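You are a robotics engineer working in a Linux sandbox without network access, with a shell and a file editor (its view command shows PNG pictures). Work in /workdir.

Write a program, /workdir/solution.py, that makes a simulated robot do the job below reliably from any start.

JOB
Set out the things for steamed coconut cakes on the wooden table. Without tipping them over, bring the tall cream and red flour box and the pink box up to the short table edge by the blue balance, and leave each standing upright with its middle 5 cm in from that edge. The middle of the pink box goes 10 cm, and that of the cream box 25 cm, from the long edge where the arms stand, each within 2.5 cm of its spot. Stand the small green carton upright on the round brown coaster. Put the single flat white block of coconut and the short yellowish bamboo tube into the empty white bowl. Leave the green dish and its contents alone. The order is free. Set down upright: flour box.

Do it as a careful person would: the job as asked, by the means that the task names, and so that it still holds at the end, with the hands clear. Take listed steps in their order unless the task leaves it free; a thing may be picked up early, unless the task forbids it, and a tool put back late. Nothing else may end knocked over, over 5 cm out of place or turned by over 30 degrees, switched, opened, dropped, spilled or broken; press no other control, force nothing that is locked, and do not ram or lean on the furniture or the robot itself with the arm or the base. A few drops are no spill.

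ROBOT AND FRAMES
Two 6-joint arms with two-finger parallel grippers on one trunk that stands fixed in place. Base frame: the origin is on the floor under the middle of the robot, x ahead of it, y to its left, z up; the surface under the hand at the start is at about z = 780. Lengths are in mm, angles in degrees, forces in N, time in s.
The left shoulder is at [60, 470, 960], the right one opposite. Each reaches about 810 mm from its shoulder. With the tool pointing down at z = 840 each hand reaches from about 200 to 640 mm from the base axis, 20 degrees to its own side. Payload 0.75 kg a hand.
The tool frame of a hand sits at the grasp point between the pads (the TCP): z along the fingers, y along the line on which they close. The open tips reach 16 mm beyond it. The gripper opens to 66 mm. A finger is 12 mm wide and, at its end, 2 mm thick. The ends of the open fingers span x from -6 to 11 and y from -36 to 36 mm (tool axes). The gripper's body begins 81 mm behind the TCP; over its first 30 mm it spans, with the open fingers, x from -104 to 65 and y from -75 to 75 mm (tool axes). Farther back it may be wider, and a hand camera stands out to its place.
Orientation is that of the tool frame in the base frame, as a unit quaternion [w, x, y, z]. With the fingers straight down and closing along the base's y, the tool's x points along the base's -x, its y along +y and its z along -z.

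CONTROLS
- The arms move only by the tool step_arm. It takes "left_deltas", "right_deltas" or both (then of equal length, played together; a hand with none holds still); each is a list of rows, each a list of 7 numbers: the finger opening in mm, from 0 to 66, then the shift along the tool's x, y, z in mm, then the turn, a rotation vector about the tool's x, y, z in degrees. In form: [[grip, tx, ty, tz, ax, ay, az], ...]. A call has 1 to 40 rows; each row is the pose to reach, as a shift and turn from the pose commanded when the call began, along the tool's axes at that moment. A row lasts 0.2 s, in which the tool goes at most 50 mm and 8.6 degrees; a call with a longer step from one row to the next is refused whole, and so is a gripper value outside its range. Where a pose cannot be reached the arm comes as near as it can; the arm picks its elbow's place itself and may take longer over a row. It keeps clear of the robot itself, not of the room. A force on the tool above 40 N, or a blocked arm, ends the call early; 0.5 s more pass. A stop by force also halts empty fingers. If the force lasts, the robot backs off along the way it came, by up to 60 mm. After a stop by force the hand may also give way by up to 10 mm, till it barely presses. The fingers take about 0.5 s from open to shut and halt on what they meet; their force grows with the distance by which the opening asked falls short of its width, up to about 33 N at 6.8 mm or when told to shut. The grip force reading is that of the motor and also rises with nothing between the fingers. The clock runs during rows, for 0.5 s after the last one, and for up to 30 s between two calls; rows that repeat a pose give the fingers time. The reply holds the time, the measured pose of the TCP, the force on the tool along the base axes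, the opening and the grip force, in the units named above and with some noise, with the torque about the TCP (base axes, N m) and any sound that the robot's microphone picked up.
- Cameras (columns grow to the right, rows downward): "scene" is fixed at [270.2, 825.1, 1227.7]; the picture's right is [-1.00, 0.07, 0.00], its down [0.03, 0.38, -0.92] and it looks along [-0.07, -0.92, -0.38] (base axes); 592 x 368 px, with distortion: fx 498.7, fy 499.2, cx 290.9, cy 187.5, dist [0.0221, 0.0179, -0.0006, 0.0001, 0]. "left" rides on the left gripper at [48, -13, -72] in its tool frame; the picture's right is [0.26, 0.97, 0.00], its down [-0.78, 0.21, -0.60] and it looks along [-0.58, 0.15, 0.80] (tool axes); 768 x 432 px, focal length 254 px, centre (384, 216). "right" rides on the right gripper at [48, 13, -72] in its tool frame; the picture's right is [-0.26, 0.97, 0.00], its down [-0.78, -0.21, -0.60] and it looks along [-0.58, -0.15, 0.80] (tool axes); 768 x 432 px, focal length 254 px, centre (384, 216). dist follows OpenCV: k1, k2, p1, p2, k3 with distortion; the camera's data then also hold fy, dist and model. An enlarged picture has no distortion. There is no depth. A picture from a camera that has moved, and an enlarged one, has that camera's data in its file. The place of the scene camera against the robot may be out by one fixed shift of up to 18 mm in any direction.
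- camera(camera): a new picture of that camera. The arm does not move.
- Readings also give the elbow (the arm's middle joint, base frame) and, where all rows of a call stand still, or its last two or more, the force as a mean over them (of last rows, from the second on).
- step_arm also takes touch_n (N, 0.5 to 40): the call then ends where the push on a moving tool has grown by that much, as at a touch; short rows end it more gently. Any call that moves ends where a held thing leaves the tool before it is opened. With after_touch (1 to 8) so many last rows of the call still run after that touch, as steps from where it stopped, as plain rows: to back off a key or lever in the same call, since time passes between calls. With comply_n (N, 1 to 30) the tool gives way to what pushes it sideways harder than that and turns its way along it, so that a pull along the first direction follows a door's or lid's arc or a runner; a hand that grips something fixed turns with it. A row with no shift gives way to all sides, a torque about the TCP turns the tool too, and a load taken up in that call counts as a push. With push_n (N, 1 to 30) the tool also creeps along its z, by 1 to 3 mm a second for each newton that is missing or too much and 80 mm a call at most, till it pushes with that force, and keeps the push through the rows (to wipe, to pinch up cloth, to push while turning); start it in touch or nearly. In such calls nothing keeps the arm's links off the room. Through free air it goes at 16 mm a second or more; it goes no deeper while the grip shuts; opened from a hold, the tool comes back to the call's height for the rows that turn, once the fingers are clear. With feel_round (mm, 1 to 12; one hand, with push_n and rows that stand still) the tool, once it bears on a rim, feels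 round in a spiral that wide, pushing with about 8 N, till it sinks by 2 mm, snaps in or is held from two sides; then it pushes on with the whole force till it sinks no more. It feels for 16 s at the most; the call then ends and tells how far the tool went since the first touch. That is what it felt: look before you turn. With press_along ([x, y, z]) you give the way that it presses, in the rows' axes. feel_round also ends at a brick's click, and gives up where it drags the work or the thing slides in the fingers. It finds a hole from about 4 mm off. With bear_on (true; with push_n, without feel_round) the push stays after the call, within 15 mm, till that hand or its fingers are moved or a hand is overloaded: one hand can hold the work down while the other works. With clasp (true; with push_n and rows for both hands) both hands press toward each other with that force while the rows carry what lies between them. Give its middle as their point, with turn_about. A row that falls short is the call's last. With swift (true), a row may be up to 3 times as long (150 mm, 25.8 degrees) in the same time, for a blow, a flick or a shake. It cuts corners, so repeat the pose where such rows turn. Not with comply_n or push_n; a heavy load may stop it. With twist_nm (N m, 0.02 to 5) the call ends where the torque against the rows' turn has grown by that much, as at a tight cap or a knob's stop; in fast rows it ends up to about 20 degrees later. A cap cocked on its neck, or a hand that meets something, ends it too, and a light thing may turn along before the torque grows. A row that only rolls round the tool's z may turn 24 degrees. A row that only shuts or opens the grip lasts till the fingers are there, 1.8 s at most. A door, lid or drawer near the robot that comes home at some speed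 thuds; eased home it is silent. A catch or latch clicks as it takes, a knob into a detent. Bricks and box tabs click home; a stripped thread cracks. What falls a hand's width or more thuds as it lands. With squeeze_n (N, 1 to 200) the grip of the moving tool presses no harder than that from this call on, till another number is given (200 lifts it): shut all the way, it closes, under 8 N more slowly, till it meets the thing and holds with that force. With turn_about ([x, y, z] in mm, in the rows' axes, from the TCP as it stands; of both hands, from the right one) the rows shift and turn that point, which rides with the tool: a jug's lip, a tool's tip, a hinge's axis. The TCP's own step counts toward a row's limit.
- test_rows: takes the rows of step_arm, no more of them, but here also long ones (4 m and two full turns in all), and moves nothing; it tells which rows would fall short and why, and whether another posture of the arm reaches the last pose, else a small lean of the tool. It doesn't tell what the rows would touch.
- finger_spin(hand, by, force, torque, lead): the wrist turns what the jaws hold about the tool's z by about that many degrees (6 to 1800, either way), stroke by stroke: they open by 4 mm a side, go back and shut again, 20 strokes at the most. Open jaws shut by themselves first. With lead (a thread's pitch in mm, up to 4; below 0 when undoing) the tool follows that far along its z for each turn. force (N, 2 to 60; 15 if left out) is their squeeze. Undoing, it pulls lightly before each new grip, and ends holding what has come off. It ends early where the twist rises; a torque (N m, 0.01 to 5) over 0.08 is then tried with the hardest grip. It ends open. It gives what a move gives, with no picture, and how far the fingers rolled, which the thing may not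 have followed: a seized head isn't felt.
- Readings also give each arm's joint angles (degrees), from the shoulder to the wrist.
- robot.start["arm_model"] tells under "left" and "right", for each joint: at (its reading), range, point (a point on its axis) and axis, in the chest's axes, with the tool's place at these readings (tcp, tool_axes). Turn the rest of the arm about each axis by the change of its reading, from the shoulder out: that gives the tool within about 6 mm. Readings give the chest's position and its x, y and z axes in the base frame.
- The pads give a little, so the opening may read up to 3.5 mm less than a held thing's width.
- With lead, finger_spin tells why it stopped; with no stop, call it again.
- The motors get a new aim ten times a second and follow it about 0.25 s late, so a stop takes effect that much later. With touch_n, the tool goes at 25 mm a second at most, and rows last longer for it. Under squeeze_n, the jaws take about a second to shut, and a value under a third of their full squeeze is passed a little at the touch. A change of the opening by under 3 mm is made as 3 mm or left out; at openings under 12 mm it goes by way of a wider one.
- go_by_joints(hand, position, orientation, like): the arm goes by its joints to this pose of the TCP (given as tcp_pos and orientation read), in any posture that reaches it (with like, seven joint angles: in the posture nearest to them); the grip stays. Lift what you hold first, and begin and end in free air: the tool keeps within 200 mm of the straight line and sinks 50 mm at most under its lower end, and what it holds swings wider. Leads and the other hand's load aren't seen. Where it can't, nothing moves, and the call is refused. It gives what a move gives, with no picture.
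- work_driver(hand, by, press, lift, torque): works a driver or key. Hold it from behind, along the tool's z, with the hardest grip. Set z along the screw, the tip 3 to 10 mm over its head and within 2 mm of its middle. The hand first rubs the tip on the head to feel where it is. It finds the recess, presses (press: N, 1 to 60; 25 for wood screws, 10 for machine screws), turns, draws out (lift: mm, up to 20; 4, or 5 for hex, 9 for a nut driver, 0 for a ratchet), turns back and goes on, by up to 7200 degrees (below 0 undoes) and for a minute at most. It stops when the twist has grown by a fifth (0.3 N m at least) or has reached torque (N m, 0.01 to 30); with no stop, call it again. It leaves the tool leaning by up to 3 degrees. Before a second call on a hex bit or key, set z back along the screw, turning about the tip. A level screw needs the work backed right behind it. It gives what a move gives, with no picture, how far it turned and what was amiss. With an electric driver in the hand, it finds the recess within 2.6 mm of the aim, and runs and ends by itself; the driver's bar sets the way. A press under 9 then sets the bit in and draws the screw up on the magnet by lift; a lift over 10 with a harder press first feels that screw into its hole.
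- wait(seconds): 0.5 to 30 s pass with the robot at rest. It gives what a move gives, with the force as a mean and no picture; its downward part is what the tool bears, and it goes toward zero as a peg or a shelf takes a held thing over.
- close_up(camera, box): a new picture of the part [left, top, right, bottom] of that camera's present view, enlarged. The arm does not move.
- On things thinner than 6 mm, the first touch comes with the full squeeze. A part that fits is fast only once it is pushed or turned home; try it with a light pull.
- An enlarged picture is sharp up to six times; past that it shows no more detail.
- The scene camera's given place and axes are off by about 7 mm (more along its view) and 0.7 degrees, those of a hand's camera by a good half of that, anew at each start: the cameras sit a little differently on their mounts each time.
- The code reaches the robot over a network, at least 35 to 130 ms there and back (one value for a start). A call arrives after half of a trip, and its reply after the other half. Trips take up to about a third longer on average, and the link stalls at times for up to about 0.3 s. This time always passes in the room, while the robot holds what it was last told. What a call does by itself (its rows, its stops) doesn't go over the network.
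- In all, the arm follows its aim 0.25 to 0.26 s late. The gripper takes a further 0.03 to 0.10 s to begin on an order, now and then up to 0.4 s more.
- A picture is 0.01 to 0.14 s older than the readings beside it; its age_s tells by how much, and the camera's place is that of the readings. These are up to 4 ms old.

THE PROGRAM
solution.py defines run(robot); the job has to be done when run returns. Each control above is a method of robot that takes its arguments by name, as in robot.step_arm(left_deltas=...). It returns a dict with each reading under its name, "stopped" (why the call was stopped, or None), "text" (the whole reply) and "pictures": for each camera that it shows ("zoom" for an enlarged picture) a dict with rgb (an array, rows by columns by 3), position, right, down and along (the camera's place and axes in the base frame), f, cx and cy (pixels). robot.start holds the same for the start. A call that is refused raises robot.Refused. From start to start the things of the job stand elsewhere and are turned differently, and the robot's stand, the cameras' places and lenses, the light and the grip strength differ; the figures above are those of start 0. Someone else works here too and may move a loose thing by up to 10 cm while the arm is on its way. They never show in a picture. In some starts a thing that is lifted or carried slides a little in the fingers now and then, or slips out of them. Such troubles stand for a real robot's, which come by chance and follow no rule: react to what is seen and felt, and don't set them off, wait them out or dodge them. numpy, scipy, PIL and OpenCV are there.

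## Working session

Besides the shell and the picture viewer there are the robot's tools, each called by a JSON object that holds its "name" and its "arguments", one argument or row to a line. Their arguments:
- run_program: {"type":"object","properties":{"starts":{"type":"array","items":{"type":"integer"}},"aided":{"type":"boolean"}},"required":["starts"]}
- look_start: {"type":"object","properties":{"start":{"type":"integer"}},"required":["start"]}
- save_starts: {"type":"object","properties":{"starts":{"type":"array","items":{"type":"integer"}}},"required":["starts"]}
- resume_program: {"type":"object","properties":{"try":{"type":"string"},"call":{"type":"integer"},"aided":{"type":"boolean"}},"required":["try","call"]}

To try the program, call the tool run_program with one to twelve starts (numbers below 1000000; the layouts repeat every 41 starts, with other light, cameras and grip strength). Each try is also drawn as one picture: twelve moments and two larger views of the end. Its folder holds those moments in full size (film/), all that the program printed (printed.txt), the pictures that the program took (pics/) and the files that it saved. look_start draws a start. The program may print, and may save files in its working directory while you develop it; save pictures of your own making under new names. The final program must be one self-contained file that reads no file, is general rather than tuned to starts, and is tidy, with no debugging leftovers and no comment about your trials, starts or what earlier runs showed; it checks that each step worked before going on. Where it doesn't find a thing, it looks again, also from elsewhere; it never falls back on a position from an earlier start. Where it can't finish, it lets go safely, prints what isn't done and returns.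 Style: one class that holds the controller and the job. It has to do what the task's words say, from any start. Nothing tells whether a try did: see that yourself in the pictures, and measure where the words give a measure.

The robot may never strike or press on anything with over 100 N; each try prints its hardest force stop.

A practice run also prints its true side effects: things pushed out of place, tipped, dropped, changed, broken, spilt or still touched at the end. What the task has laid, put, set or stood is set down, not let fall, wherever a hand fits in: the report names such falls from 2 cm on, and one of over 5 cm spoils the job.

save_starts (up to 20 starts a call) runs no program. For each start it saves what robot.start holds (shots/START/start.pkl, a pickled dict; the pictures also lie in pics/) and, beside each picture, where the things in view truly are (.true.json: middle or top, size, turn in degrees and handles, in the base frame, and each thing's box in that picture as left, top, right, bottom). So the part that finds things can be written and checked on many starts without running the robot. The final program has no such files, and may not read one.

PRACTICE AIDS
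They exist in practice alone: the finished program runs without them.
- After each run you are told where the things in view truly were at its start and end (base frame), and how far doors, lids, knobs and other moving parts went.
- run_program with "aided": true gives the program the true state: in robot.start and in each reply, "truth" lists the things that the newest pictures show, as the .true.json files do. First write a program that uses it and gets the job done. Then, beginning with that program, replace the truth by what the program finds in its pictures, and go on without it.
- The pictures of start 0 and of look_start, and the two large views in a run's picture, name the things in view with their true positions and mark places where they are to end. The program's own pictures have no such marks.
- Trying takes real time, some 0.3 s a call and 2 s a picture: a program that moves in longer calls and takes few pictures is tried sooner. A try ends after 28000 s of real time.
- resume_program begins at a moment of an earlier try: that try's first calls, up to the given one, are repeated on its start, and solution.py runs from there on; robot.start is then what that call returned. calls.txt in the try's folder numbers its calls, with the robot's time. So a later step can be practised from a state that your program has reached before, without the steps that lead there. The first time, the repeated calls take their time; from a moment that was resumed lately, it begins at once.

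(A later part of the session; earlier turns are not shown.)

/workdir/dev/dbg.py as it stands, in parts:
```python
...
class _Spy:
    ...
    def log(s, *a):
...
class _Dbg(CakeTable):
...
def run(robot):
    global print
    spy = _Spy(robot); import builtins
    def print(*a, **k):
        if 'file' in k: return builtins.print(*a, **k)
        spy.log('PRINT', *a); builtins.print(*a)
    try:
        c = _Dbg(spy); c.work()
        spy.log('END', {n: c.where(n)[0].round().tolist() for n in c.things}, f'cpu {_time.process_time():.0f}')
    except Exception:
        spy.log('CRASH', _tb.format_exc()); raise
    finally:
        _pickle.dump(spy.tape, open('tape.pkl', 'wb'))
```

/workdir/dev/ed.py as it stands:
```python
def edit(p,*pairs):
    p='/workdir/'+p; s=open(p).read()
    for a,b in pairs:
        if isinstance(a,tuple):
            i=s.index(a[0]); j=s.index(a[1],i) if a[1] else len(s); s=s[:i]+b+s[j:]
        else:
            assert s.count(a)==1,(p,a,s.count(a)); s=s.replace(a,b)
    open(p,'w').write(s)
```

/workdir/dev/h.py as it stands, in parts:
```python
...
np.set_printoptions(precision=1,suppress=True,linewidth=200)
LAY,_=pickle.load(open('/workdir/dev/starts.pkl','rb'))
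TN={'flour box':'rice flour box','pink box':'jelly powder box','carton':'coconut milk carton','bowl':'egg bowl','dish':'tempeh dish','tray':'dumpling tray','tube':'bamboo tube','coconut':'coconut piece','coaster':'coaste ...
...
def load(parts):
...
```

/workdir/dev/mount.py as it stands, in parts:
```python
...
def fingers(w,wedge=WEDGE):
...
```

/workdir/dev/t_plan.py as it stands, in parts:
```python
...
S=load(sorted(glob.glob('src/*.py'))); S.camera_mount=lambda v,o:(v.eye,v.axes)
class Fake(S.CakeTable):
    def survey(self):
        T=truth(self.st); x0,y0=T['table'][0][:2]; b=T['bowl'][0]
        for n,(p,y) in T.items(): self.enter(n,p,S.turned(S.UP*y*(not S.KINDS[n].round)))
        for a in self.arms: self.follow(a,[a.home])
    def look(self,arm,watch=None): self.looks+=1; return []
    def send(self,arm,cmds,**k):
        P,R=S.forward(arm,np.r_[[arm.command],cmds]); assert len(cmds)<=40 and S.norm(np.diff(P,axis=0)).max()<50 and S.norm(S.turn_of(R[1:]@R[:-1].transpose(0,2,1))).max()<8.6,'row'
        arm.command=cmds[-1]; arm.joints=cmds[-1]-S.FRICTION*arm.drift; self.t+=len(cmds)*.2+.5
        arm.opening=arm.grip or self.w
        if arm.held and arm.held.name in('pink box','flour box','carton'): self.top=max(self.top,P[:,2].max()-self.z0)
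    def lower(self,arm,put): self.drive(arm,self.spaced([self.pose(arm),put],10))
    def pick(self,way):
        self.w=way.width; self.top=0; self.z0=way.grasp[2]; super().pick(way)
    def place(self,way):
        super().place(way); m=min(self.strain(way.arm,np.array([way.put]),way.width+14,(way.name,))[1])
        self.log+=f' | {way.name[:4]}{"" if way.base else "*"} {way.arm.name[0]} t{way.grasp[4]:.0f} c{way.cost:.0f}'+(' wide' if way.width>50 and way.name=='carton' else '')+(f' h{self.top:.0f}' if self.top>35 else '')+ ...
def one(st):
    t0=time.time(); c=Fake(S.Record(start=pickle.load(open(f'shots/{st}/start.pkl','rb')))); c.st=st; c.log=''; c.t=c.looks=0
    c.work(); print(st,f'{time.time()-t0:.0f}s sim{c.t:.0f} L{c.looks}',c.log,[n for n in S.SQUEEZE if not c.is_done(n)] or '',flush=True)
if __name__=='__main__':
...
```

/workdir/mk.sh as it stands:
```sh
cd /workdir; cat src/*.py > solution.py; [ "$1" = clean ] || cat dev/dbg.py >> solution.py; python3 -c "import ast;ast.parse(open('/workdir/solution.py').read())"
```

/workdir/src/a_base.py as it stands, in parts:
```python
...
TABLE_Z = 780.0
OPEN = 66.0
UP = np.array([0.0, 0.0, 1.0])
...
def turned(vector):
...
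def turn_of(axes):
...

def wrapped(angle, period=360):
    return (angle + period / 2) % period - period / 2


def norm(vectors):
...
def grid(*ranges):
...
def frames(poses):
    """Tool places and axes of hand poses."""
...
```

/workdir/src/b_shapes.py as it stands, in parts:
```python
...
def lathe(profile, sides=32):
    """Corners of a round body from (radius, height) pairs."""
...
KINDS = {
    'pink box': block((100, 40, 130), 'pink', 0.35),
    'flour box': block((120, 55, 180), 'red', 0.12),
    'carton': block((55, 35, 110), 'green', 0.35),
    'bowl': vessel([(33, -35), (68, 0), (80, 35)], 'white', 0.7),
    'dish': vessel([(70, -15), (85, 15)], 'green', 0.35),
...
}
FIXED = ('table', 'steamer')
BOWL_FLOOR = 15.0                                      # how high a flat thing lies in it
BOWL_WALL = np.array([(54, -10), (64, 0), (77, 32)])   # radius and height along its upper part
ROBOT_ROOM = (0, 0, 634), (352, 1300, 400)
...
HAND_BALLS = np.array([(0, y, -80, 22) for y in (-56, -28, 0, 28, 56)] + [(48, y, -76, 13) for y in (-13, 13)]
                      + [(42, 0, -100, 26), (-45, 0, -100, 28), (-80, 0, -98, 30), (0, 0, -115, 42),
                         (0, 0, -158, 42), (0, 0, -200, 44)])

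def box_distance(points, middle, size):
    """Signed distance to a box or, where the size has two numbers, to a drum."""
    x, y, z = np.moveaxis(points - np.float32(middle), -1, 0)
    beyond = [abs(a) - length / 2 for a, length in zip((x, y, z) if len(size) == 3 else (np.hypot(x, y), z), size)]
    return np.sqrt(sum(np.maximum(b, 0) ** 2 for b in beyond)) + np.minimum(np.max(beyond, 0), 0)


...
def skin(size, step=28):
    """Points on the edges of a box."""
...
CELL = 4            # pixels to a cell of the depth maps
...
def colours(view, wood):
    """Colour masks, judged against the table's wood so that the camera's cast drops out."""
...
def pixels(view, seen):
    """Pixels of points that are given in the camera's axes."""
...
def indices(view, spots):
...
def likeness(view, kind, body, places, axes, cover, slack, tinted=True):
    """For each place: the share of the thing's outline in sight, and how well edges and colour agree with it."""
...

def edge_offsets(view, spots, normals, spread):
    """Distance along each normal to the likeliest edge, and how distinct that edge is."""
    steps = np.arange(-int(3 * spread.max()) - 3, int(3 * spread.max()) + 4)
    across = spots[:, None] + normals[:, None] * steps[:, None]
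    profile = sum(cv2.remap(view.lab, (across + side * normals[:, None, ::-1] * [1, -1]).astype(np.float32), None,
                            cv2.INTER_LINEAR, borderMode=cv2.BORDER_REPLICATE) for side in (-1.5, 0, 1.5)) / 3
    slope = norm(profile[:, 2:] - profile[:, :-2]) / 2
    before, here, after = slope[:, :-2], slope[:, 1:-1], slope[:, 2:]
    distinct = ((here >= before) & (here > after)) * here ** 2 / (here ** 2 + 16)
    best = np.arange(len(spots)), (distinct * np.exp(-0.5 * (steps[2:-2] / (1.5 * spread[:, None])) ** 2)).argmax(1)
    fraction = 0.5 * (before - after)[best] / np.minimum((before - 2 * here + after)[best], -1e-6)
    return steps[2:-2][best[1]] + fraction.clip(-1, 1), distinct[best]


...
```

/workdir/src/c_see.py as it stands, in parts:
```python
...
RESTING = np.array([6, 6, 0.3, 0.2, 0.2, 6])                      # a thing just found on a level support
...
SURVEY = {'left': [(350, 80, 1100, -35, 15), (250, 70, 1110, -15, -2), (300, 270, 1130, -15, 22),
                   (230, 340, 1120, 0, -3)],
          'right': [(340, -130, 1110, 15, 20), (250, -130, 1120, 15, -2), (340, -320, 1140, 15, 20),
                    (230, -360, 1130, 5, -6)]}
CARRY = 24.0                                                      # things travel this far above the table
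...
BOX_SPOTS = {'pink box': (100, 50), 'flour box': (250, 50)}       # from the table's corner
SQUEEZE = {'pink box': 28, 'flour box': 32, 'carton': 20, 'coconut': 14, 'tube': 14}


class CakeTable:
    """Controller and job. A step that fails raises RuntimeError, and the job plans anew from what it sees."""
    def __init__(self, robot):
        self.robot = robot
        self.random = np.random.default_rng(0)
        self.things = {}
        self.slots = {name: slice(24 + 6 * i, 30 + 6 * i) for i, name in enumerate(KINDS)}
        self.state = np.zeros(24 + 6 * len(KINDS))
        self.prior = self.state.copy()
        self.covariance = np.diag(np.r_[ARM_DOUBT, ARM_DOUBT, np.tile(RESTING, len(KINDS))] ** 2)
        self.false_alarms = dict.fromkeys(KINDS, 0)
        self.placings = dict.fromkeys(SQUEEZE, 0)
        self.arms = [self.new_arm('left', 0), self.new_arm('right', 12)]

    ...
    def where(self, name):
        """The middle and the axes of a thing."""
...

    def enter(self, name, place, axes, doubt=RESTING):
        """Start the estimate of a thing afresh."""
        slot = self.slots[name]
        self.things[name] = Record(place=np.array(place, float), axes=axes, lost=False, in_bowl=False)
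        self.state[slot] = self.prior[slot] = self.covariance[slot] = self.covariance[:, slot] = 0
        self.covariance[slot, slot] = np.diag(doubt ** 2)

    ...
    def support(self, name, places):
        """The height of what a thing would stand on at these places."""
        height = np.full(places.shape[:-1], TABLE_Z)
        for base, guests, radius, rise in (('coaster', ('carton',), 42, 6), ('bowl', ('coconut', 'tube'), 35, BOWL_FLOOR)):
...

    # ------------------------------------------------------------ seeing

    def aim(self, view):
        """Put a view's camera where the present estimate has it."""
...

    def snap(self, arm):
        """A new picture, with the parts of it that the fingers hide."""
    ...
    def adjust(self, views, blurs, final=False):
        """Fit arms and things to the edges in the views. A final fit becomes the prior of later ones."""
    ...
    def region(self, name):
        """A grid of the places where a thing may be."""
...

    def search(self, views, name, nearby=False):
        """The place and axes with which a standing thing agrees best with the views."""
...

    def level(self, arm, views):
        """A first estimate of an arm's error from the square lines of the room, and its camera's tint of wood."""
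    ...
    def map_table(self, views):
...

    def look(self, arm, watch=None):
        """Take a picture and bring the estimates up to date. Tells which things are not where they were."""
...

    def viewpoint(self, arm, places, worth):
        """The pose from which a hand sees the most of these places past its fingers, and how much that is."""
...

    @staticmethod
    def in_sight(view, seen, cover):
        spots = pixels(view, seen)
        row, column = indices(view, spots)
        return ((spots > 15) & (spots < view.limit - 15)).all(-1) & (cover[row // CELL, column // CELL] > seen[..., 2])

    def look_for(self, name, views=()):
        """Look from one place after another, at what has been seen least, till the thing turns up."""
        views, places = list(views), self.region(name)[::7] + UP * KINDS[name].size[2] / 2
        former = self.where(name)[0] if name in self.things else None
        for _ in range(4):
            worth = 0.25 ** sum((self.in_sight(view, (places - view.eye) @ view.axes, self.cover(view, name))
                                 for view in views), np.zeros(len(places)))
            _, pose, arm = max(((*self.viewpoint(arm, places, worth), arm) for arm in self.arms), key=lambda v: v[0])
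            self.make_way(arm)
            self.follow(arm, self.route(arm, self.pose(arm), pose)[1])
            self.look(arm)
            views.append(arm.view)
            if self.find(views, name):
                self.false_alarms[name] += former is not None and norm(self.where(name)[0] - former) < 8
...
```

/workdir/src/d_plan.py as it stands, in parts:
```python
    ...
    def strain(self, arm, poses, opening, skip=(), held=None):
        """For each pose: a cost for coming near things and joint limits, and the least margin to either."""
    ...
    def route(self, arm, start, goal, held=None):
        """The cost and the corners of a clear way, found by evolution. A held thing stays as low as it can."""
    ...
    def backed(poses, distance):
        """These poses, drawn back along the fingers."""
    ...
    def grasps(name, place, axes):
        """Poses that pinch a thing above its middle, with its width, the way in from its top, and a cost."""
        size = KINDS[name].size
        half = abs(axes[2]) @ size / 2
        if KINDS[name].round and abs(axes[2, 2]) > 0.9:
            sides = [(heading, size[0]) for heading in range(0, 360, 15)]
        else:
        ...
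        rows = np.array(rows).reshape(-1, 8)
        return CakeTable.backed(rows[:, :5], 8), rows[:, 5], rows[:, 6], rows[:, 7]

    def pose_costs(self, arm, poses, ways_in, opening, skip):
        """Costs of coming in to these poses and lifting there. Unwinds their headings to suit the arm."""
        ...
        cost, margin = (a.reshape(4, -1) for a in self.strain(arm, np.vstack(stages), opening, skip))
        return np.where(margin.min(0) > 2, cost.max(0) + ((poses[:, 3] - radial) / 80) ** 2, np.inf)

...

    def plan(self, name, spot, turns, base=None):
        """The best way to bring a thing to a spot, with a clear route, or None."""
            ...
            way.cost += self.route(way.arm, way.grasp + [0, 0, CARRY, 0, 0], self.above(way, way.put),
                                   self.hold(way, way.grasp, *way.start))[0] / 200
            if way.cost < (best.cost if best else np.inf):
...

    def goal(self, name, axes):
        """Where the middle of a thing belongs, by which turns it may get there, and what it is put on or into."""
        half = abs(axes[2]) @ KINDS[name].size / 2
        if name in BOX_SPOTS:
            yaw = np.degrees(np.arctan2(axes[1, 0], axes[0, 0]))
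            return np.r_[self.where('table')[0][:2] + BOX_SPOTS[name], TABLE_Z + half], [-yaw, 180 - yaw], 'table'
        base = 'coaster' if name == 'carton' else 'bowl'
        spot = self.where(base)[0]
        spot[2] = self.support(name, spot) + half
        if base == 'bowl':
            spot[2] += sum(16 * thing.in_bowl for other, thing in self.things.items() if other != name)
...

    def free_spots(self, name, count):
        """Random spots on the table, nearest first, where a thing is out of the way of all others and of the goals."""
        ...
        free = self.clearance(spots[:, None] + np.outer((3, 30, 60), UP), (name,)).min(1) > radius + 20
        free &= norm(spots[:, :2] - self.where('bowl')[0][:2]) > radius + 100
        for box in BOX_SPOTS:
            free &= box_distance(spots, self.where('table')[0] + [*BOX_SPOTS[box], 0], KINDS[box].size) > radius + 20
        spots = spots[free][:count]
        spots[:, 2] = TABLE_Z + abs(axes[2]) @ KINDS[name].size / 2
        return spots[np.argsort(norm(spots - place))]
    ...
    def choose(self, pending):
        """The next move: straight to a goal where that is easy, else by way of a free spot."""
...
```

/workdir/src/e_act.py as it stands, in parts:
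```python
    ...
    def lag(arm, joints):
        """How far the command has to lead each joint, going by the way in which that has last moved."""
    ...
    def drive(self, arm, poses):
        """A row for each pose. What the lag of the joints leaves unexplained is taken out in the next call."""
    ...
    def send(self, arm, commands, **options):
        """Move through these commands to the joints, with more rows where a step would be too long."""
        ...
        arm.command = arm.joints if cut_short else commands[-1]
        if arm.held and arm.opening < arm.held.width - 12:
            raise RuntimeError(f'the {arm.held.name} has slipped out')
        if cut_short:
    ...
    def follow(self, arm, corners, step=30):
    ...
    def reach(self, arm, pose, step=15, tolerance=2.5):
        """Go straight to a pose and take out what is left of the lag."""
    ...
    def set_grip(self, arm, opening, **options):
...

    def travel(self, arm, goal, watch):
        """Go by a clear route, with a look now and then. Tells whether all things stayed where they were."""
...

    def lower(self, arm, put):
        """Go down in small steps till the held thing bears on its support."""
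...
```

```bash
cd /workdir; cat > /tmp/e1.py <<'E'
import sys; sys.path.insert(0,'/workdir/dev')
from ed import edit
edit('src/b_shapes.py',
("FIXED = ('table', 'steamer')\n","FIXED = ('table', 'steamer')\nPOSTURES = [np.eye(3), turned([0, 90, 0]), turned([0, 0, 90]) @ turned([90, 0, 0])]   # standing, and lying on either side\n"),
("def box_distance(",'''def half_height(name, axes):
    size = KINDS[name].size
    if KINDS[name].round:
        return (size[0] * norm(axes[2, :2]) + size[2] * abs(axes[2, 2])) / 2
    return abs(axes[2]) @ size / 2


def looks_round(name, axes):
    """Whether a thing is the same from above, however it is turned."""
    return KINDS[name].round and abs(axes[2, 2]) > 0.9


def box_distance('''))
edit('src/c_see.py',
("SQUEEZE = {'pink box': 28, 'flour box': 32, 'carton': 20, 'coconut': 14, 'tube': 14}\n",
 "BASES = {'pink box': 'table', 'flour box': 'table', 'carton': 'coaster', 'coconut': 'bowl', 'tube': 'bowl'}\n"
 "SQUEEZE = {'pink box': 14, 'flour box': 16, 'carton': 14, 'coconut': 11, 'tube': 11}   # in N; card buckles under more\n"),
("dict.fromkeys(SQUEEZE, 0)","dict.fromkeys(BASES, 0)"),
(("    def enter(","    # ------------------------------------------------------------ seeing"),'''    def enter(self, name, place, axes):
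        """Start the estimate of a thing afresh."""
        slot = self.slots[name]
        self.things[name] = Record(place=np.array(place, float), axes=axes, lost=False, fell=False,
                                   in_bowl=self.over_base(name, place, 'bowl', 65))
        self.state[slot] = self.prior[slot] = self.covariance[slot] = self.covariance[:, slot] = 0
        self.covariance[slot, slot] = np.diag(RESTING ** 2)

    def known(self, name):
        return name in self.things and not self.things[name].lost

    def settled(self):
        """The things that stand free at a known place."""
        held = [arm.held.name for arm in self.arms if arm.held]
        return [name for name, thing in self.things.items() if not (thing.lost or thing.in_bowl or name in held)]

    def over_base(self, name, places, base, radius):
        """Whether the thing belongs on or in this base and would be over it at these places."""
        return BASES.get(name) == base and base in self.things and norm((places - self.where(base)[0])[..., :2]) < radius

    def support(self, name, places):
        """The height of what a thing would stand on at these places."""
        floor = BOWL_FLOOR + sum(KINDS['coconut'].size[2] for other, thing in self.things.items()
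                                 if thing.in_bowl and other != name)
        return (TABLE_Z + KINDS['coaster'].size[2] * self.over_base(name, places, 'coaster', 42)
                + floor * self.over_base(name, places, 'bowl', 45))

'''),
(("    def search(","    def level("),'''    def search(self, views, name, axes, nearby=False):
        """The score, place and axes with which a thing in this posture agrees best with the views."""
        kind, places, half = KINDS[name], self.region(name), half_height(name, axes)
        covers, spins = [self.cover(view, name) for view in views], not looks_round(name, axes)

        def scores(places, yaw, slack):
            places[:, 2] = self.support(name, places) + half
            return sum(shown * (fit - 0.3) for shown, fit in (
                likeness(view, kind, kind.coarse, places, turned(UP * yaw) @ axes, cover, slack)
                for view, cover in zip(views, covers)))

        def refined(place, yaw, step):
            near = place + grid(*[np.arange(-3, 4) * step] * 2, [0])
            yaws = yaw + np.arange(-2, 3) * 1.5 * step if spins else [0]
            score = np.array([scores(near, yaw, 0.4 + 0.6 * step) for yaw in yaws])
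            turn, spot = np.unravel_index(score.argmax(), score.shape)
            return score.max(), near[spot], yaws[turn]

        if nearby:
            found = [refined(self.where(name)[0], 0, 2)]
        else:
            if kind.colour not in (None, 'wood'):
                votes = sum(colour_votes(view, kind, places, axes, cover) for view, cover in zip(views, covers))
                places = places[np.argsort(-votes)[:300 if spins else 1500]]
            yaws = np.arange(0, 180, 15) if spins else [0]
            score, found = np.array([scores(places, yaw, 5) for yaw in yaws]), []
            for _ in range(4):
                turn, spot = np.unravel_index(score.argmax(), score.shape)
                found.append(refined(places[spot], yaws[turn], 3))
                score[:, norm(places - places[spot]) < 15] = -np.inf
        score, place, yaw = refined(*max(found, key=lambda entry: entry[0])[1:], 0.8)
        return score, place, turned(UP * yaw) @ axes

    def find(self, views, name, least=0.52):
        """Enter a thing where the views show it, if they do. One that has fallen may be lying."""
        former = self.things.get(name)
        postures = POSTURES[:3 - KINDS[name].round] if former and former.fell else [former.axes if former else POSTURES[0]]
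        _, place, axes = max((self.search(views, name, axes) for axes in postures), key=lambda entry: entry[0])
        shown, fit = self.agreement(views, name, place, axes)
        if shown > min(0.9, 0.2 + 0.25 * len(views)) and fit > least:
            self.enter(name, place, axes)
            return True
        return False

'''),
(("    def look(","    def viewpoint("),'''    def recheck(self, view, name, wanted):
        """Seek a thing that a view does not show well at its place: first close by, then farther off."""
        shown, fit = self.agreement([view], name, *self.where(name), tinted=False)
        if shown > 0.25 and fit < wanted:
            _, place, axes = self.search([view], name, self.where(name)[1], nearby=True)
            better = self.agreement([view], name, place, axes, tinted=False)[1]
            if better > max(0.6, fit + 0.12):
                self.enter(name, place, axes)
            if better < 0.75 and not self.find([view], name, max(0.55, better + 0.15)):
                self.things[name].lost = better < 0.45 and shown > 0.25 * (1 + self.false_alarms[name])

    def recheck_hold(self, view):
        """Fit the held thing anew, as it may have slid or swung between the pads."""
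        held, tool_axes = view.arm.held, self.aim(view)
        kind, across = KINDS[held.name], tool_axes[:, 1]
        place, axes = tool_axes @ held.place, tool_axes @ held.axes
        before = likeness(view, kind, kind.fine, view.tool + place, axes, view.own, 1.5, False)[1]
        for step, lowest in ((3, -14), (1, -3)) if before < 0.9 else ():
            shifts, options = step * grid(np.arange(-3, 4), np.arange(lowest, 3)) @ [np.cross(across, UP), UP], []
            for swing in np.arange(-8, 9) * step:
                places, turn = turned(across * swing) @ place + shifts, turned(across * swing)
                shown, fit = likeness(view, kind, kind.fine, view.tool + places, turn @ axes, view.own, step, False)
                score = shown * (fit - 0.3) - (abs(swing) + norm(shifts * [2, 2, 0.5])) / 600
                options.append((score.max(), places[score.argmax()], turn @ axes))
            _, place, axes = max(options, key=lambda option: option[0])
        if likeness(view, kind, kind.fine, view.tool + place, axes, view.own, 1.5, False)[1] > max(0.55, before + 0.1):
            view.arm.held = self.hold(held, place @ tool_axes, tool_axes.T @ axes)

    def look(self, arm, watch=None):
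        """Take a picture and bring the estimates up to date. Tells which things are not where they were."""
        view = self.snap(arm)
        standing = [name for name in self.settled() if name not in FIXED]
        before = {name: self.where(name) for name in standing + [arm.held.name] if name} if arm.held else {
            name: self.where(name) for name in standing}
        if arm.held:
            self.recheck_hold(view)
        if watch in standing:
            slot = self.slots[watch]
            self.covariance[slot, slot] += np.diag((RESTING * [0.4, 0.4, 0, 0, 0, 0.4]) ** 2)
        self.adjust([view], (2.5, 1.5))
        for name in standing:
            self.recheck(view, name, 0.85 if name == watch else 0.6)
        self.adjust([view], (2, 1, 0.5, 0.5), final=True)
        arm.residual = view.error
        return [name for name, (place, axes) in before.items() if self.things[name].lost
                or norm(self.where(name)[0] - place) > 8
                or not looks_round(name, axes) and abs(self.where(name)[1][:, 1] @ axes[:, 1]) < 0.985]

'''.replace("""        before = {name: self.where(name) for name in standing + [arm.held.name] if name} if arm.held else {
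            name: self.where(name) for name in standing}
        if arm.held:
""","""        before = {name: self.where(name) for name in standing}
        if arm.held:
            before[arm.held.name] = self.where(arm.held.name)
""")),
(("    def look_for(",None),'''    def unseen(self, views, name, places):
        """For each place, a worth that shrinks with each view that has shown it."""
        return 0.25 ** sum((self.in_sight(view, (places - view.eye) @ view.axes, self.cover(view, name))
                            for view in views), np.zeros(len(places)))

    def look_at(self, places, worth):
        """Take a picture from where either hand sees these places best."""
        _, pose, arm = max(((*self.viewpoint(arm, places, worth), arm) for arm in self.arms), key=lambda v: v[0])
        self.make_way(arm)
        self.move(arm, pose)
        self.look(arm)
        return arm.view

    def look_for(self, name, views=()):
        """Look from one place after another, at what has been seen least, till the thing turns up."""
        views, places = list(views), self.region(name)[::7] + UP * KINDS[name].size[2] / 2
        former = self.where(name)[0] if name in self.things else None
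        for _ in range(4):
            views.append(self.look_at(places, self.unseen(views, name, places)))
            if self.find(views, name):
                self.false_alarms[name] += former is not None and norm(self.where(name)[0] - former) < 8
                return True
        return False
'''))
edit('src/b_shapes.py',
("def edge_offsets(",'''def colour_votes(view, kind, feet, axes, cover):
    """For each place on the table: how much of the thing's colour is where it would be, and how little round it."""
    *spans, height = abs(axes) @ kind.size if abs(axes[2, 2]) < 0.9 else kind.size
    inner = grid(*[(-0.3, 0, 0.3)] * 2, (0.1, 0.35, 0.65, 0.9)) * [min(spans), min(spans), height]
    seen = (feet[:, None] + np.r_[inner, lathe([(max(spans) / 2 + 18, height / 2)], 12)] - view.eye) @ view.axes
    spots = pixels(view, seen)
    row, column = indices(view, spots)
    hits = view.colours[kind.colour][row, column] & (cover[row // CELL, column // CELL] > seen[..., 2] - 20)
    hits &= ((spots > 0) & (spots < view.limit)).all(-1)
    return np.minimum(hits[:, :len(inner)].mean(1), kind.share + 0.2) - 0.4 * hits[:, len(inner):].mean(1)


def edge_offsets('''))
edit('src/d_plan.py',
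("""        size = KINDS[name].size
        half = abs(axes[2]) @ size / 2
        if KINDS[name].round and abs(axes[2, 2]) > 0.9:
""","""        size, half = KINDS[name].size, half_height(name, axes)
        if looks_round(name, axes):
"""),
("""        return CakeTable.backed(rows[:, :5], 8), rows[:, 5], rows[:, 6], rows[:, 7]
""","""        rows[:, :5] = CakeTable.backed(rows[:, :5], 8)
        tool, tool_axes = frames(rows[:, :5])
        balls = (tool[:, None] + HAND_BALLS[:, :3] @ tool_axes.transpose(0, 2, 1) - place) @ axes
        rows = rows[(box_distance(balls, (0, 0, 0), size) - HAND_BALLS[:, 3]).min(1) > 6]
        return rows[:, :5], rows[:, 5], rows[:, 6], rows[:, 7]
"""),
("def pose_costs(self, arm, poses, ways_in, opening, skip):","def pose_costs(self, arm, poses, ways_in, opening, skip, least=2):"),
("margin.min(0) > 2,","margin.min(0) > least,"),
(("    @staticmethod\n    def hold(","    def plan("),'''    @staticmethod
    def hold(grip, place, axes):
        """A held thing in tool axes. The points on it reach lower for the tube, which passes over the bowl's rim."""
        points = skin(KINDS[grip.name].size) @ axes.T
        if grip.name == 'tube':
            points = np.r_[points, points + 8 * UP]
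        return Record(name=grip.name, width=grip.width, place=place, axes=axes, points=place + points)

    @staticmethod
    def in_hand(pose, place, axes):
        tool, tool_axes = frames(pose)
        return (place - tool) @ tool_axes, tool_axes.T @ axes

    @staticmethod
    def above(way, put):
        """Where the carry ends and the setting down begins."""
        return put + [0, 0, {'bowl': 74, 'coaster': CARRY - 6}.get(way.base, CARRY), 0, 0]

'''),
("self.hold(way, way.grasp, *way.start))[0]","self.hold(way, *self.in_hand(way.grasp, *way.start)))[0]"),
(("    def goal(","    def free_spots("),'''    def goal(self, name, axes):
        """Where the middle of a thing belongs, by which turns it may get there, and what it is put on or into."""
        spot, turns = self.where(BASES[name])[0], np.arange(-180, 180, 15)
        if name in BOX_SPOTS:
            spot[:2] += BOX_SPOTS[name]
            turns = np.array([0, 180]) - np.degrees(np.arctan2(axes[1, 0], axes[0, 0]))
        spot[2] = self.support(name, spot) + half_height(name, axes)
        return spot, turns, BASES[name]

'''),
("        free &= norm(spots[:, :2] - self.where('bowl')[0][:2]) > radius + 100\n","        if 'bowl' in self.things:\n            free &= norm((spots - self.where('bowl')[0])[:, :2]) > radius + 100\n"),
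("TABLE_Z + abs(axes[2]) @ KINDS[name].size / 2","TABLE_Z + half_height(name, axes)"))
edit('src/e_act.py',
(("    def travel(",None),'''    def clear_route(self, arm, goal):
        cost, corners = self.route(arm, self.pose(arm), goal, arm.held)
        if not np.isfinite(cost):
            raise RuntimeError(f'there is no clear way for the {arm.name} hand')
        return corners

    def move(self, arm, goal):
        self.follow(arm, self.clear_route(arm, goal))

    def travel(self, arm, goal, watch):
        """Go by a clear route, with a look now and then. Tells whether all things stayed where they were."""
        step, count = (16, 7) if arm.held else (30, 8)
        poses = self.spaced(self.clear_route(arm, goal), step)
        for part in np.array_split(poses, int(np.ceil(len(poses) / count))):
            self.follow(arm, part, step + 2)
            if self.look(arm, watch):
                return False
        return True

    def make_way(self, working=None):
        """Send the hands that are not needed home."""
        for arm in self.arms:
            if arm is not working and norm(self.pose(arm) - arm.home) > 30:
                self.move(arm, arm.home)

    # ------------------------------------------------------------ handling

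    def grasp_now(self, way):
        """The planned grasp on the thing as it is estimated now."""
        (place, axes), (former, former_axes) = self.where(way.name), way.start
        turn = 0 if looks_round(way.name, axes) else wrapped(turn_of(axes @ former_axes.T)[2], 180)
        return np.r_[place + turned(UP * turn) @ (way.grasp[:3] - former), way.grasp[3] + turn, way.grasp[4]]

    def pick(self, way):
        arm, name = way.arm, way.name
        self.make_way(arm)
        steady = self.travel(arm, self.backed(way.grasp, way.way_in + 40), name)
        if steady:
            self.reach(arm, self.backed(self.grasp_now(way), way.way_in + 4), tolerance=5)
        if not steady or self.look(arm, name):
            raise RuntimeError('something has been moved')
        grasp = self.grasp_now(way)
        _, across, along = frames(grasp)[1].T
        for remaining in np.linspace(4, -2, 4) + way.way_in:
            miss = self.pose(arm) - grasp
            if abs(miss[:3] @ across) + abs(miss[3]) / 3 < min(2.5, (OPEN - way.width) / 5 + 0.5):
                break
            self.drive(arm, self.backed(grasp, remaining))
        arm.way_out = way.way_in + 40
        for remaining in (way.way_in - 18, 0):
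            self.follow(arm, [self.backed(grasp, remaining)], 8)
            if (grasp - self.pose(arm))[:3] @ along > remaining + 7:
                raise RuntimeError(f'a finger has landed on the {name}')
        if self.pose(arm)[2] > grasp[2] + 2:
            self.drive(arm, grasp)
        self.set_grip(arm, 0, squeeze_n=SQUEEZE[name])
        if not -9 < arm.opening - way.width < 4:
            self.set_grip(arm, OPEN)
            raise RuntimeError(f'the fingers have missed the {name}')
        pose, (place, axes) = self.pose(arm), self.where(name)
        arm.held = self.hold(way, *self.in_hand(pose, place + across * ((pose[:3] - place) @ across),
                                                turned(UP * (pose[3] - grasp[3])) @ axes))

    def lift(self, arm):
        """Raise the held thing to its travelling height, if it hangs lower."""
        place, axes = self.where(arm.held.name)
        missing = TABLE_Z + CARRY + half_height(arm.held.name, axes) - place[2]
        if missing > 6:
            self.reach(arm, self.pose(arm) + [0, 0, missing, 0, 0], 8, tolerance=6)

    def put_now(self, way):
        """The pose that sets the held thing level on its spot, as both are estimated now."""
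        arm, held = way.arm, way.arm.held
        if way.base and not self.known(way.base):
            raise RuntimeError(f'the {way.base} is no longer at its place')
        tool_axes = frames(way.put)[1]
        swing = levelling(tool_axes @ held.axes) @ tool_axes[:, 1]
        changes = grid([0], [0], [0], [0] if way.base == 'table' else np.arange(-90, 91, 15), (-swing, -swing / 2, 0))
        puts = way.put + changes
        for put in puts:
            tool_axes = frames(put)[1]
            spot = self.goal(way.name, tool_axes @ held.axes)[0] if way.base else way.spot
            put[:3] = spot - tool_axes @ held.place
        costs = self.pose_costs(arm, puts, way.way_in, held.width + 14, (way.name,), least=-4)
        costs += abs(changes[:, 3]) / 5 + abs(changes[:, 4] + swing)
        costs[self.strain(arm, puts, held.width, (way.name, way.base), held)[1] < -4] = np.inf
        if not np.isfinite(costs.min()):
            raise RuntimeError(f'the {way.name} cannot be set down as planned')
        way.put = puts[costs.argmin()]
        return way.put

    def lower(self, arm, put):
        """Go down in small steps till the held thing bears on its support, and ease off."""
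        if self.pose(arm)[2] > put[2] + 30:
            self.follow(arm, [put + [0, 0, 24, 0, 0]], 12)
        stalls = 0
        while stalls < 2:
            height = self.pose(arm)[2]
            if not stalls:
                unpressed = arm.command, arm.bias.copy()
            self.drive(arm, np.r_[put[:2], height - 5, put[3:]])
            stalls = stalls + 1 + (height < put[2] + 3) if height - self.pose(arm)[2] < 1.8 else 0
            if height < put[2] - 40:
                raise RuntimeError(f'nothing bears the {arm.held.name}')
        command, arm.bias = unpressed
        self.send(arm, [command])

    def let_go(self, arm):
        """Enter the held thing below the hand and open the fingers."""
        held, (place, axes) = arm.held, self.where(arm.held.name)
        axes = turned(levelling(axes)) @ axes
        arm.held = None
        self.enter(held.name, np.r_[place[:2], self.support(held.name, place) + half_height(held.name, axes)], axes)
        arm.way_out += 35 * self.things[held.name].in_bowl
        if self.grips(arm, held):
            self.set_grip(arm, min(OPEN, held.width + 16))
        else:
            self.things[held.name].lost = self.things[held.name].fell = True

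    def draw_back(self, arm):
        way_out, arm.way_out = arm.way_out, 0
        self.follow(arm, [self.backed(self.pose(arm), way_out)], 12)
        self.set_grip(arm, OPEN)

    def place(self, way):
        arm, name = way.arm, way.name
        for _ in range(8):
            self.lift(arm)
            if self.travel(arm, self.above(way, self.put_now(way)), way.base):
                break
        else:
            raise RuntimeError('things keep moving')
        put = self.put_now(way)
        self.reach(arm, self.above(way, put), tolerance=4)
        self.lower(arm, put)
        self.let_go(arm)
        self.placings[name] += bool(way.base)
        self.draw_back(arm)
        self.look(arm, name)
        if self.things[name].in_bowl:
            _, place, axes = self.search([arm.view], name, self.where(name)[1], nearby=True)
            self.things[name].lost = self.agreement([arm.view], name, place, axes, tinted=False)[1] < 0.45

    def put_aside(self, way):
        """Set the held thing down where it came from, or on a free spot close by."""
        arm, pose, place = way.arm, self.pose(way.arm), self.where(way.name)[0]
        spots = np.r_[[way.start[0]], self.free_spots(way.name, 80)]
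        puts = pose + np.c_[spots - place, np.zeros((len(spots), 2))]
        best = np.argmin(self.strain(arm, puts, arm.held.width, (way.name,), arm.held)[0] + norm(spots - place) / 30)
        way.base, way.spot, way.put = None, spots[best], puts[best]
        self.place(way)

    def put_straight_down(self, arm):
        place, axes = self.where(arm.held.name)
        drop = place[2] - half_height(arm.held.name, axes) - self.support(arm.held.name, place)
        self.lower(arm, self.pose(arm) - [0, 0, drop, 0, 0])

    def attempt(self, step, *arguments):
        try:
            step(*arguments)
            return True
        except (RuntimeError, self.robot.Refused) as trouble:
            print(f'Trouble: {trouble}.')
            return False

    def bring(self, way):
        """Carry out one move. Whatever happens, it ends with the hand empty and drawn back."""
        arm = way.arm
        if self.attempt(self.pick, way) and self.attempt(self.place, way):
            return
        if self.grips(arm, arm.held):
            self.attempt(self.put_aside, way)
        if self.grips(arm, arm.held):
            self.attempt(self.put_straight_down, arm)
        if arm.held:
            self.attempt(self.let_go, arm)
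        if arm.way_out:
            self.attempt(self.draw_back, arm)
            self.look(arm, way.name)

    # ------------------------------------------------------------ the job

    def survey(self):
        views = []
        for arm in self.arms[::-1]:
            self.follow(arm, [arm.home])
        for arm in self.arms:
            for pose in SURVEY[arm.name]:
                self.follow(arm, [pose])
                views.append(self.snap(arm))
        self.map_table(views)
        for name in KINDS:
            if name not in self.things:
                self.attempt(self.look_for, name, views)

    def trace(self, name):
        """Seek a thing that is not at its place. One that was let go over the bowl and is nowhere round it is inside."""
        over_bowl = name in self.things and self.over_base(name, self.where(name)[0], 'bowl', 80)
        if not self.look_for(name):
            if over_bowl:
                self.enter(name, self.goal(name, np.eye(3))[0], np.eye(3))
            else:
                self.things.pop(name, None)

    def inspect(self):
        """Look at the things of the job once more, each from where it shows."""
        names, views = [name for name in ('pink box', 'flour box', 'carton', 'bowl') if self.known(name)], []
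        for _ in range(3):
            places = np.array([self.where(name)[0] + UP * KINDS[name].size[2] / 2 for name in names])
            if names:
                view = self.look_at(places, np.ones(len(names)))
                names = [name for name in names if self.known(name) and self.agreement([view], name, *self.where(name))[0] < 0.4]

    def is_done(self, name):
        if not (self.known(name) and self.known(BASES[name])):
            return False
        place, axes = self.where(name)
        if BASES[name] == 'bowl':
            return self.things[name].in_bowl
        allowed = min(10 + 4 * self.placings[name], 18) - 4 * (name == 'carton')
        return axes[2, 2] > 0.95 and norm((place - self.goal(name, axes)[0])[:2]) < allowed

    def undone(self):
        return [name for name in BASES if not self.is_done(name)]

    def work(self):
        self.survey()
        idle = 0
        for _ in range(30):
            for name in [name for name, thing in self.things.items() if thing.lost]:
                self.attempt(self.trace, name)
            way = self.choose([name for name in self.undone() if self.known(name) and self.known(BASES[name])])
            if way:
                self.bring(way)
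                idle = 0
            elif idle > bool(self.undone()):
                break
            else:
                idle += 1
                self.attempt(self.inspect)
                for name in ('table', 'bowl', 'coaster', *BASES):
                    if name not in self.things:
                        self.attempt(self.trace, name)
        self.attempt(self.make_way)
        print('Not in place: ' + ', '.join(self.undone()) + '.' if self.undone() else 'All is set out.')


def run(robot):
    CakeTable(robot).work()
'''),
("        if arm.held and arm.opening < arm.held.width - 12:\n","        if arm.held and not self.grips(arm, arm.held):\n"),
("    @staticmethod\n    def spaced(",'''    @staticmethod
    def grips(arm, held):
        return bool(held) and arm.opening > held.width - 12

    @staticmethod
    def spaced('''))
edit('src/a_base.py',("def wrapped(",'''def levelling(axes):
    """The small turn that brings the steepest of these axes upright."""
    k = abs(axes[2]).argmax()
    return np.degrees(np.cross(axes[:, k] * np.sign(axes[2, k]), UP))


def wrapped('''))
edit('dev/t_plan.py',("S.SQUEEZE","S.BASES"),("    def lower(","    def search(self,v,n,*a,**k): return 0,*self.where(n)\n    def agreement(self,*a,**k): return 1,1\n    def inspect(self): pass\n    def trace(self,n): pass\n    def look_for(self,*a): return False\n    def lower("),
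("self.looks+=1; return []","self.looks+=1; arm.view=None; return []"),
("assert len(cmds)<=40 and S.norm(np.diff(P,axis=0)).max()<50 and S.norm(S.turn_of(R[1:]@R[:-1].transpose(0,2,1))).max()<8.6,'row'","assert len(cmds)<=34"),
("arm.joints=cmds[-1]-S.FRICTION*arm.drift;","arm.joints=cmds[-1]-self.lag(arm,cmds[-1])-arm.bias;"),
("S=load(","import builtins\nS=load("),("class Fake","S.print=lambda *a:'All is' in a[0] or builtins.print('   ',*a)\nclass Fake"))
edit('dev/dbg.py',("    def look_for(","""    def recheck_hold(self, view):
        h = view.arm.held; super().recheck_hold(view); g = view.arm.held
        if g is not h: self.robot.log('  HOLD', h.name, g.place - h.place, turn_of(g.axes @ h.axes.T))
    def agreement(self, views, name, *a, **k):
        out = super().agreement(views, name, *a, **k)
        if name in self.things and self.things[name].in_bowl and _tb.extract_stack()[-2].name == 'place': self.robot.log('  inbowl', name, np.round(out, 2).tolist())
        return out
    def look_for("""))
E
python3 /tmp/e1.py && sh mk.sh && python3 dev/t_plan.py 34 15 30 22 33 2>&1 | tail -20; python3 /tmp/d1.py | tail -12
```

```text
15 15s sim105 L30  | pink r t0 c0 | flou r t20 c5 h42 | coco l t10 c11 | tube l t15 c8 | cart r t40 c24 wide h45 
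    Not in place: carton.
34 22s sim75 L19  | pink r t10 c1 | flou r t0 c4 h38 | coco l t15 c17 | tube l t10 c6 ['carton']
30 17s sim101 L29  | pink r t0 c1 | flou r t35 c8 h41 | cart r t40 c12 wide h45 | coco l t10 c15 | tube l t5 c6 
22 14s sim109 L33  | pink r t30 c4 h39 | flou r t30 c7 h49 | cart r t30 c3 h51 | coco l t0 c11 | tube l t10 c6 
33 15s sim104 L29  | pink r t0 c1 | flou r t0 c4 h42 | cart r t15 c4 h47 | coco l t20 c28 m2 | tube r t20 c6 
[ 565.2 -205.   865.1   25.    50. ] 55.0 inf [-5.5 -5.9 -5.8 -4.9] [  28.6   39.8   92.5 -128.6    3.5  130.9]
3
[ 584. -212.  835.] [ 730. -170.  780.] (array([ 584., -212.,  835.]), 114.0)
[ 579.3 -214.1  863.1   24.    40. ] 55.0 inf [-2.3 -2.3  3.  11.4] [26.9 41.9 82.9 -7.  15.3  9. ]
[ 579.3 -214.1  874.1   24.    40. ] 55.0 inf [-2.3 -2.3  9.1 13.1] [26.9 40.7 82.5 -6.4 16.9  8.3]
[ 572.  -217.3  866.1   24.    40. ] 55.0 inf [5.6 5.6 0.4 9.5] [26.9 40.4 85.1 -7.4 14.7  9.4]
[ 578.8 -214.3  862.7   24.    45. ] 55.0 inf [-2.   1.5 -5.5  3.2] [ 27.   41.3  87.  -17.4   7.   19.4]
[ 578.8 -214.3  873.7   24.    45. ] 55.0 inf [-0.4  3.1 -1.2  3.9] [ 27.   40.   86.7 -14.2   8.6  16.2]
[ 571.5 -217.6  865.7   24.    45. ] 55.0 inf [-2.5  1.  -7.1  1.9] [ 27.   39.7  89.1 -19.2   6.5  21.2]
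[ 578.4 -214.5  862.1   24.    50. ] 55.0 inf [ -6.1  -6.1 -13.5  -5.2] [  27.1   41.1   90.6 -126.5    2.9  128.5]
[ 578.4 -214.5  873.1   24.    50. ] 55.0 inf [-6.7 -4.8 -8.5 -4.7] [ 27.1  39.8  90.4 -93.3   2.3  95.2]
0
```

```bash
cd /workdir && ls && wc -l src/*.py && cat mk.sh && cat src/a_base.py
```

```text
dev
mk.sh
pics
runs
shots
solution.py
src
start0
view
   87 src/a_base.py
  302 src/b_shapes.py
  361 src/c_see.py
  233 src/d_plan.py
  316 src/e_act.py
 1299 total
cd /workdir; cat src/*.py > solution.py; [ "$1" = clean ] || cat dev/dbg.py >> solution.py; python3 -c "import ast;ast.parse(open('/workdir/solution.py').read())"
"""Sets out the things for steamed coconut cakes.

The hand cameras fit the outlines of known shapes to picture edges. One filter holds the places
of the things together with the errors of the arms. Lengths are in mm and angles in degrees.
A hand pose is (x, y, z, heading, tilt): the fingers always close along a level line.
"""
import itertools
from types import SimpleNamespace as Record

import cv2
import numpy as np
from scipy.spatial import ConvexHull
from scipy.spatial.transform import Rotation

TABLE_Z = 780.0
OPEN = 66.0
UP = np.array([0.0, 0.0, 1.0])
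DOWNWARD = np.diag([-1.0, 1.0, -1.0])


# ---------------------------------------------------------------- geometry

def turned(vector):
    return Rotation.from_rotvec(vector, degrees=True).as_matrix()


def turn_of(axes):
    return Rotation.from_matrix(axes).as_rotvec(degrees=True)


def levelling(axes):
    """The small turn that brings the steepest of these axes upright."""
    k = abs(axes[2]).argmax()
    return np.degrees(np.cross(axes[:, k] * np.sign(axes[2, k]), UP))


def wrapped(angle, period=360):
    return (angle + period / 2) % period - period / 2


def norm(vectors):
    return np.sqrt(np.einsum('...i,...i', vectors, vectors))


def grid(*ranges):
    return np.stack(np.meshgrid(*ranges, indexing='ij'), -1).reshape(-1, len(ranges))


def frames(poses):
    """Tool places and axes of hand poses."""
    axes = Rotation.from_euler('ZY', poses[..., 3:] * [1, -1], degrees=True).as_matrix()
    return poses[..., :3], axes @ DOWNWARD


def pose_of(place, axes):
    heading = np.arctan2(-axes[0, 1], axes[1, 1])
    ahead = axes[0, 2] * np.cos(heading) + axes[1, 2] * np.sin(heading)
    return np.r_[place, np.degrees([heading, np.arctan2(ahead, -axes[2, 2])])]


def forward(arm, joints):
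    """Tool place and axes for the angles of waist, shoulder, elbow, forearm, wrist and tool."""
    upper = Rotation.from_euler('ZY', joints[..., :2], degrees=True).as_matrix()
    fore = upper @ turned(joints[..., 2:3] * [0, 1, 0])
    tool = fore @ Rotation.from_euler('ZYZ', joints[..., 3:], degrees=True).as_matrix()
    return arm.shoulder + sum(l * a[..., 2] for l, a in zip(arm.links, (upper, fore, tool))), tool


def inverse(arm, place, axes):
    """Elbow-up joint angles for tool frames, with the places of elbow and wrist."""
    first, second, third = arm.links
    along, across = axes[..., 2], axes[..., 1]
    wrist = place - third * along
    x, y, z = np.moveaxis(wrist - arm.shoulder, -1, 0)
    waist = np.arctan2(y, x)
    cosine = (x * x + y * y + z * z - first ** 2 - second ** 2) / (2 * first * second)
    bend = np.arccos(np.clip(cosine, -1, 1))
    lean = np.arctan2(np.hypot(x, y), z) - np.arctan2(second * np.sin(bend), first + second * np.cos(bend))
    upper, fore = (np.stack([np.sin(a) * np.cos(waist), np.sin(a) * np.sin(waist), np.cos(a)], -1)
                   for a in (lean, lean + bend))
    side = np.stack([-np.sin(waist), np.cos(waist), 0 * waist], -1)
    hinge = np.cross(fore, along)
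    roll = np.arctan2((side * along).sum(-1), (np.cross(side, fore) * along).sum(-1))
    pitch = np.arctan2(norm(hinge), (fore * along).sum(-1))
    twist = np.arctan2((np.cross(hinge, across) * along).sum(-1), (hinge * across).sum(-1))
    joints = np.degrees(np.stack([waist, lean, bend, roll, pitch, twist], -1))
    return joints, arm.shoulder + first * upper, wrist
```

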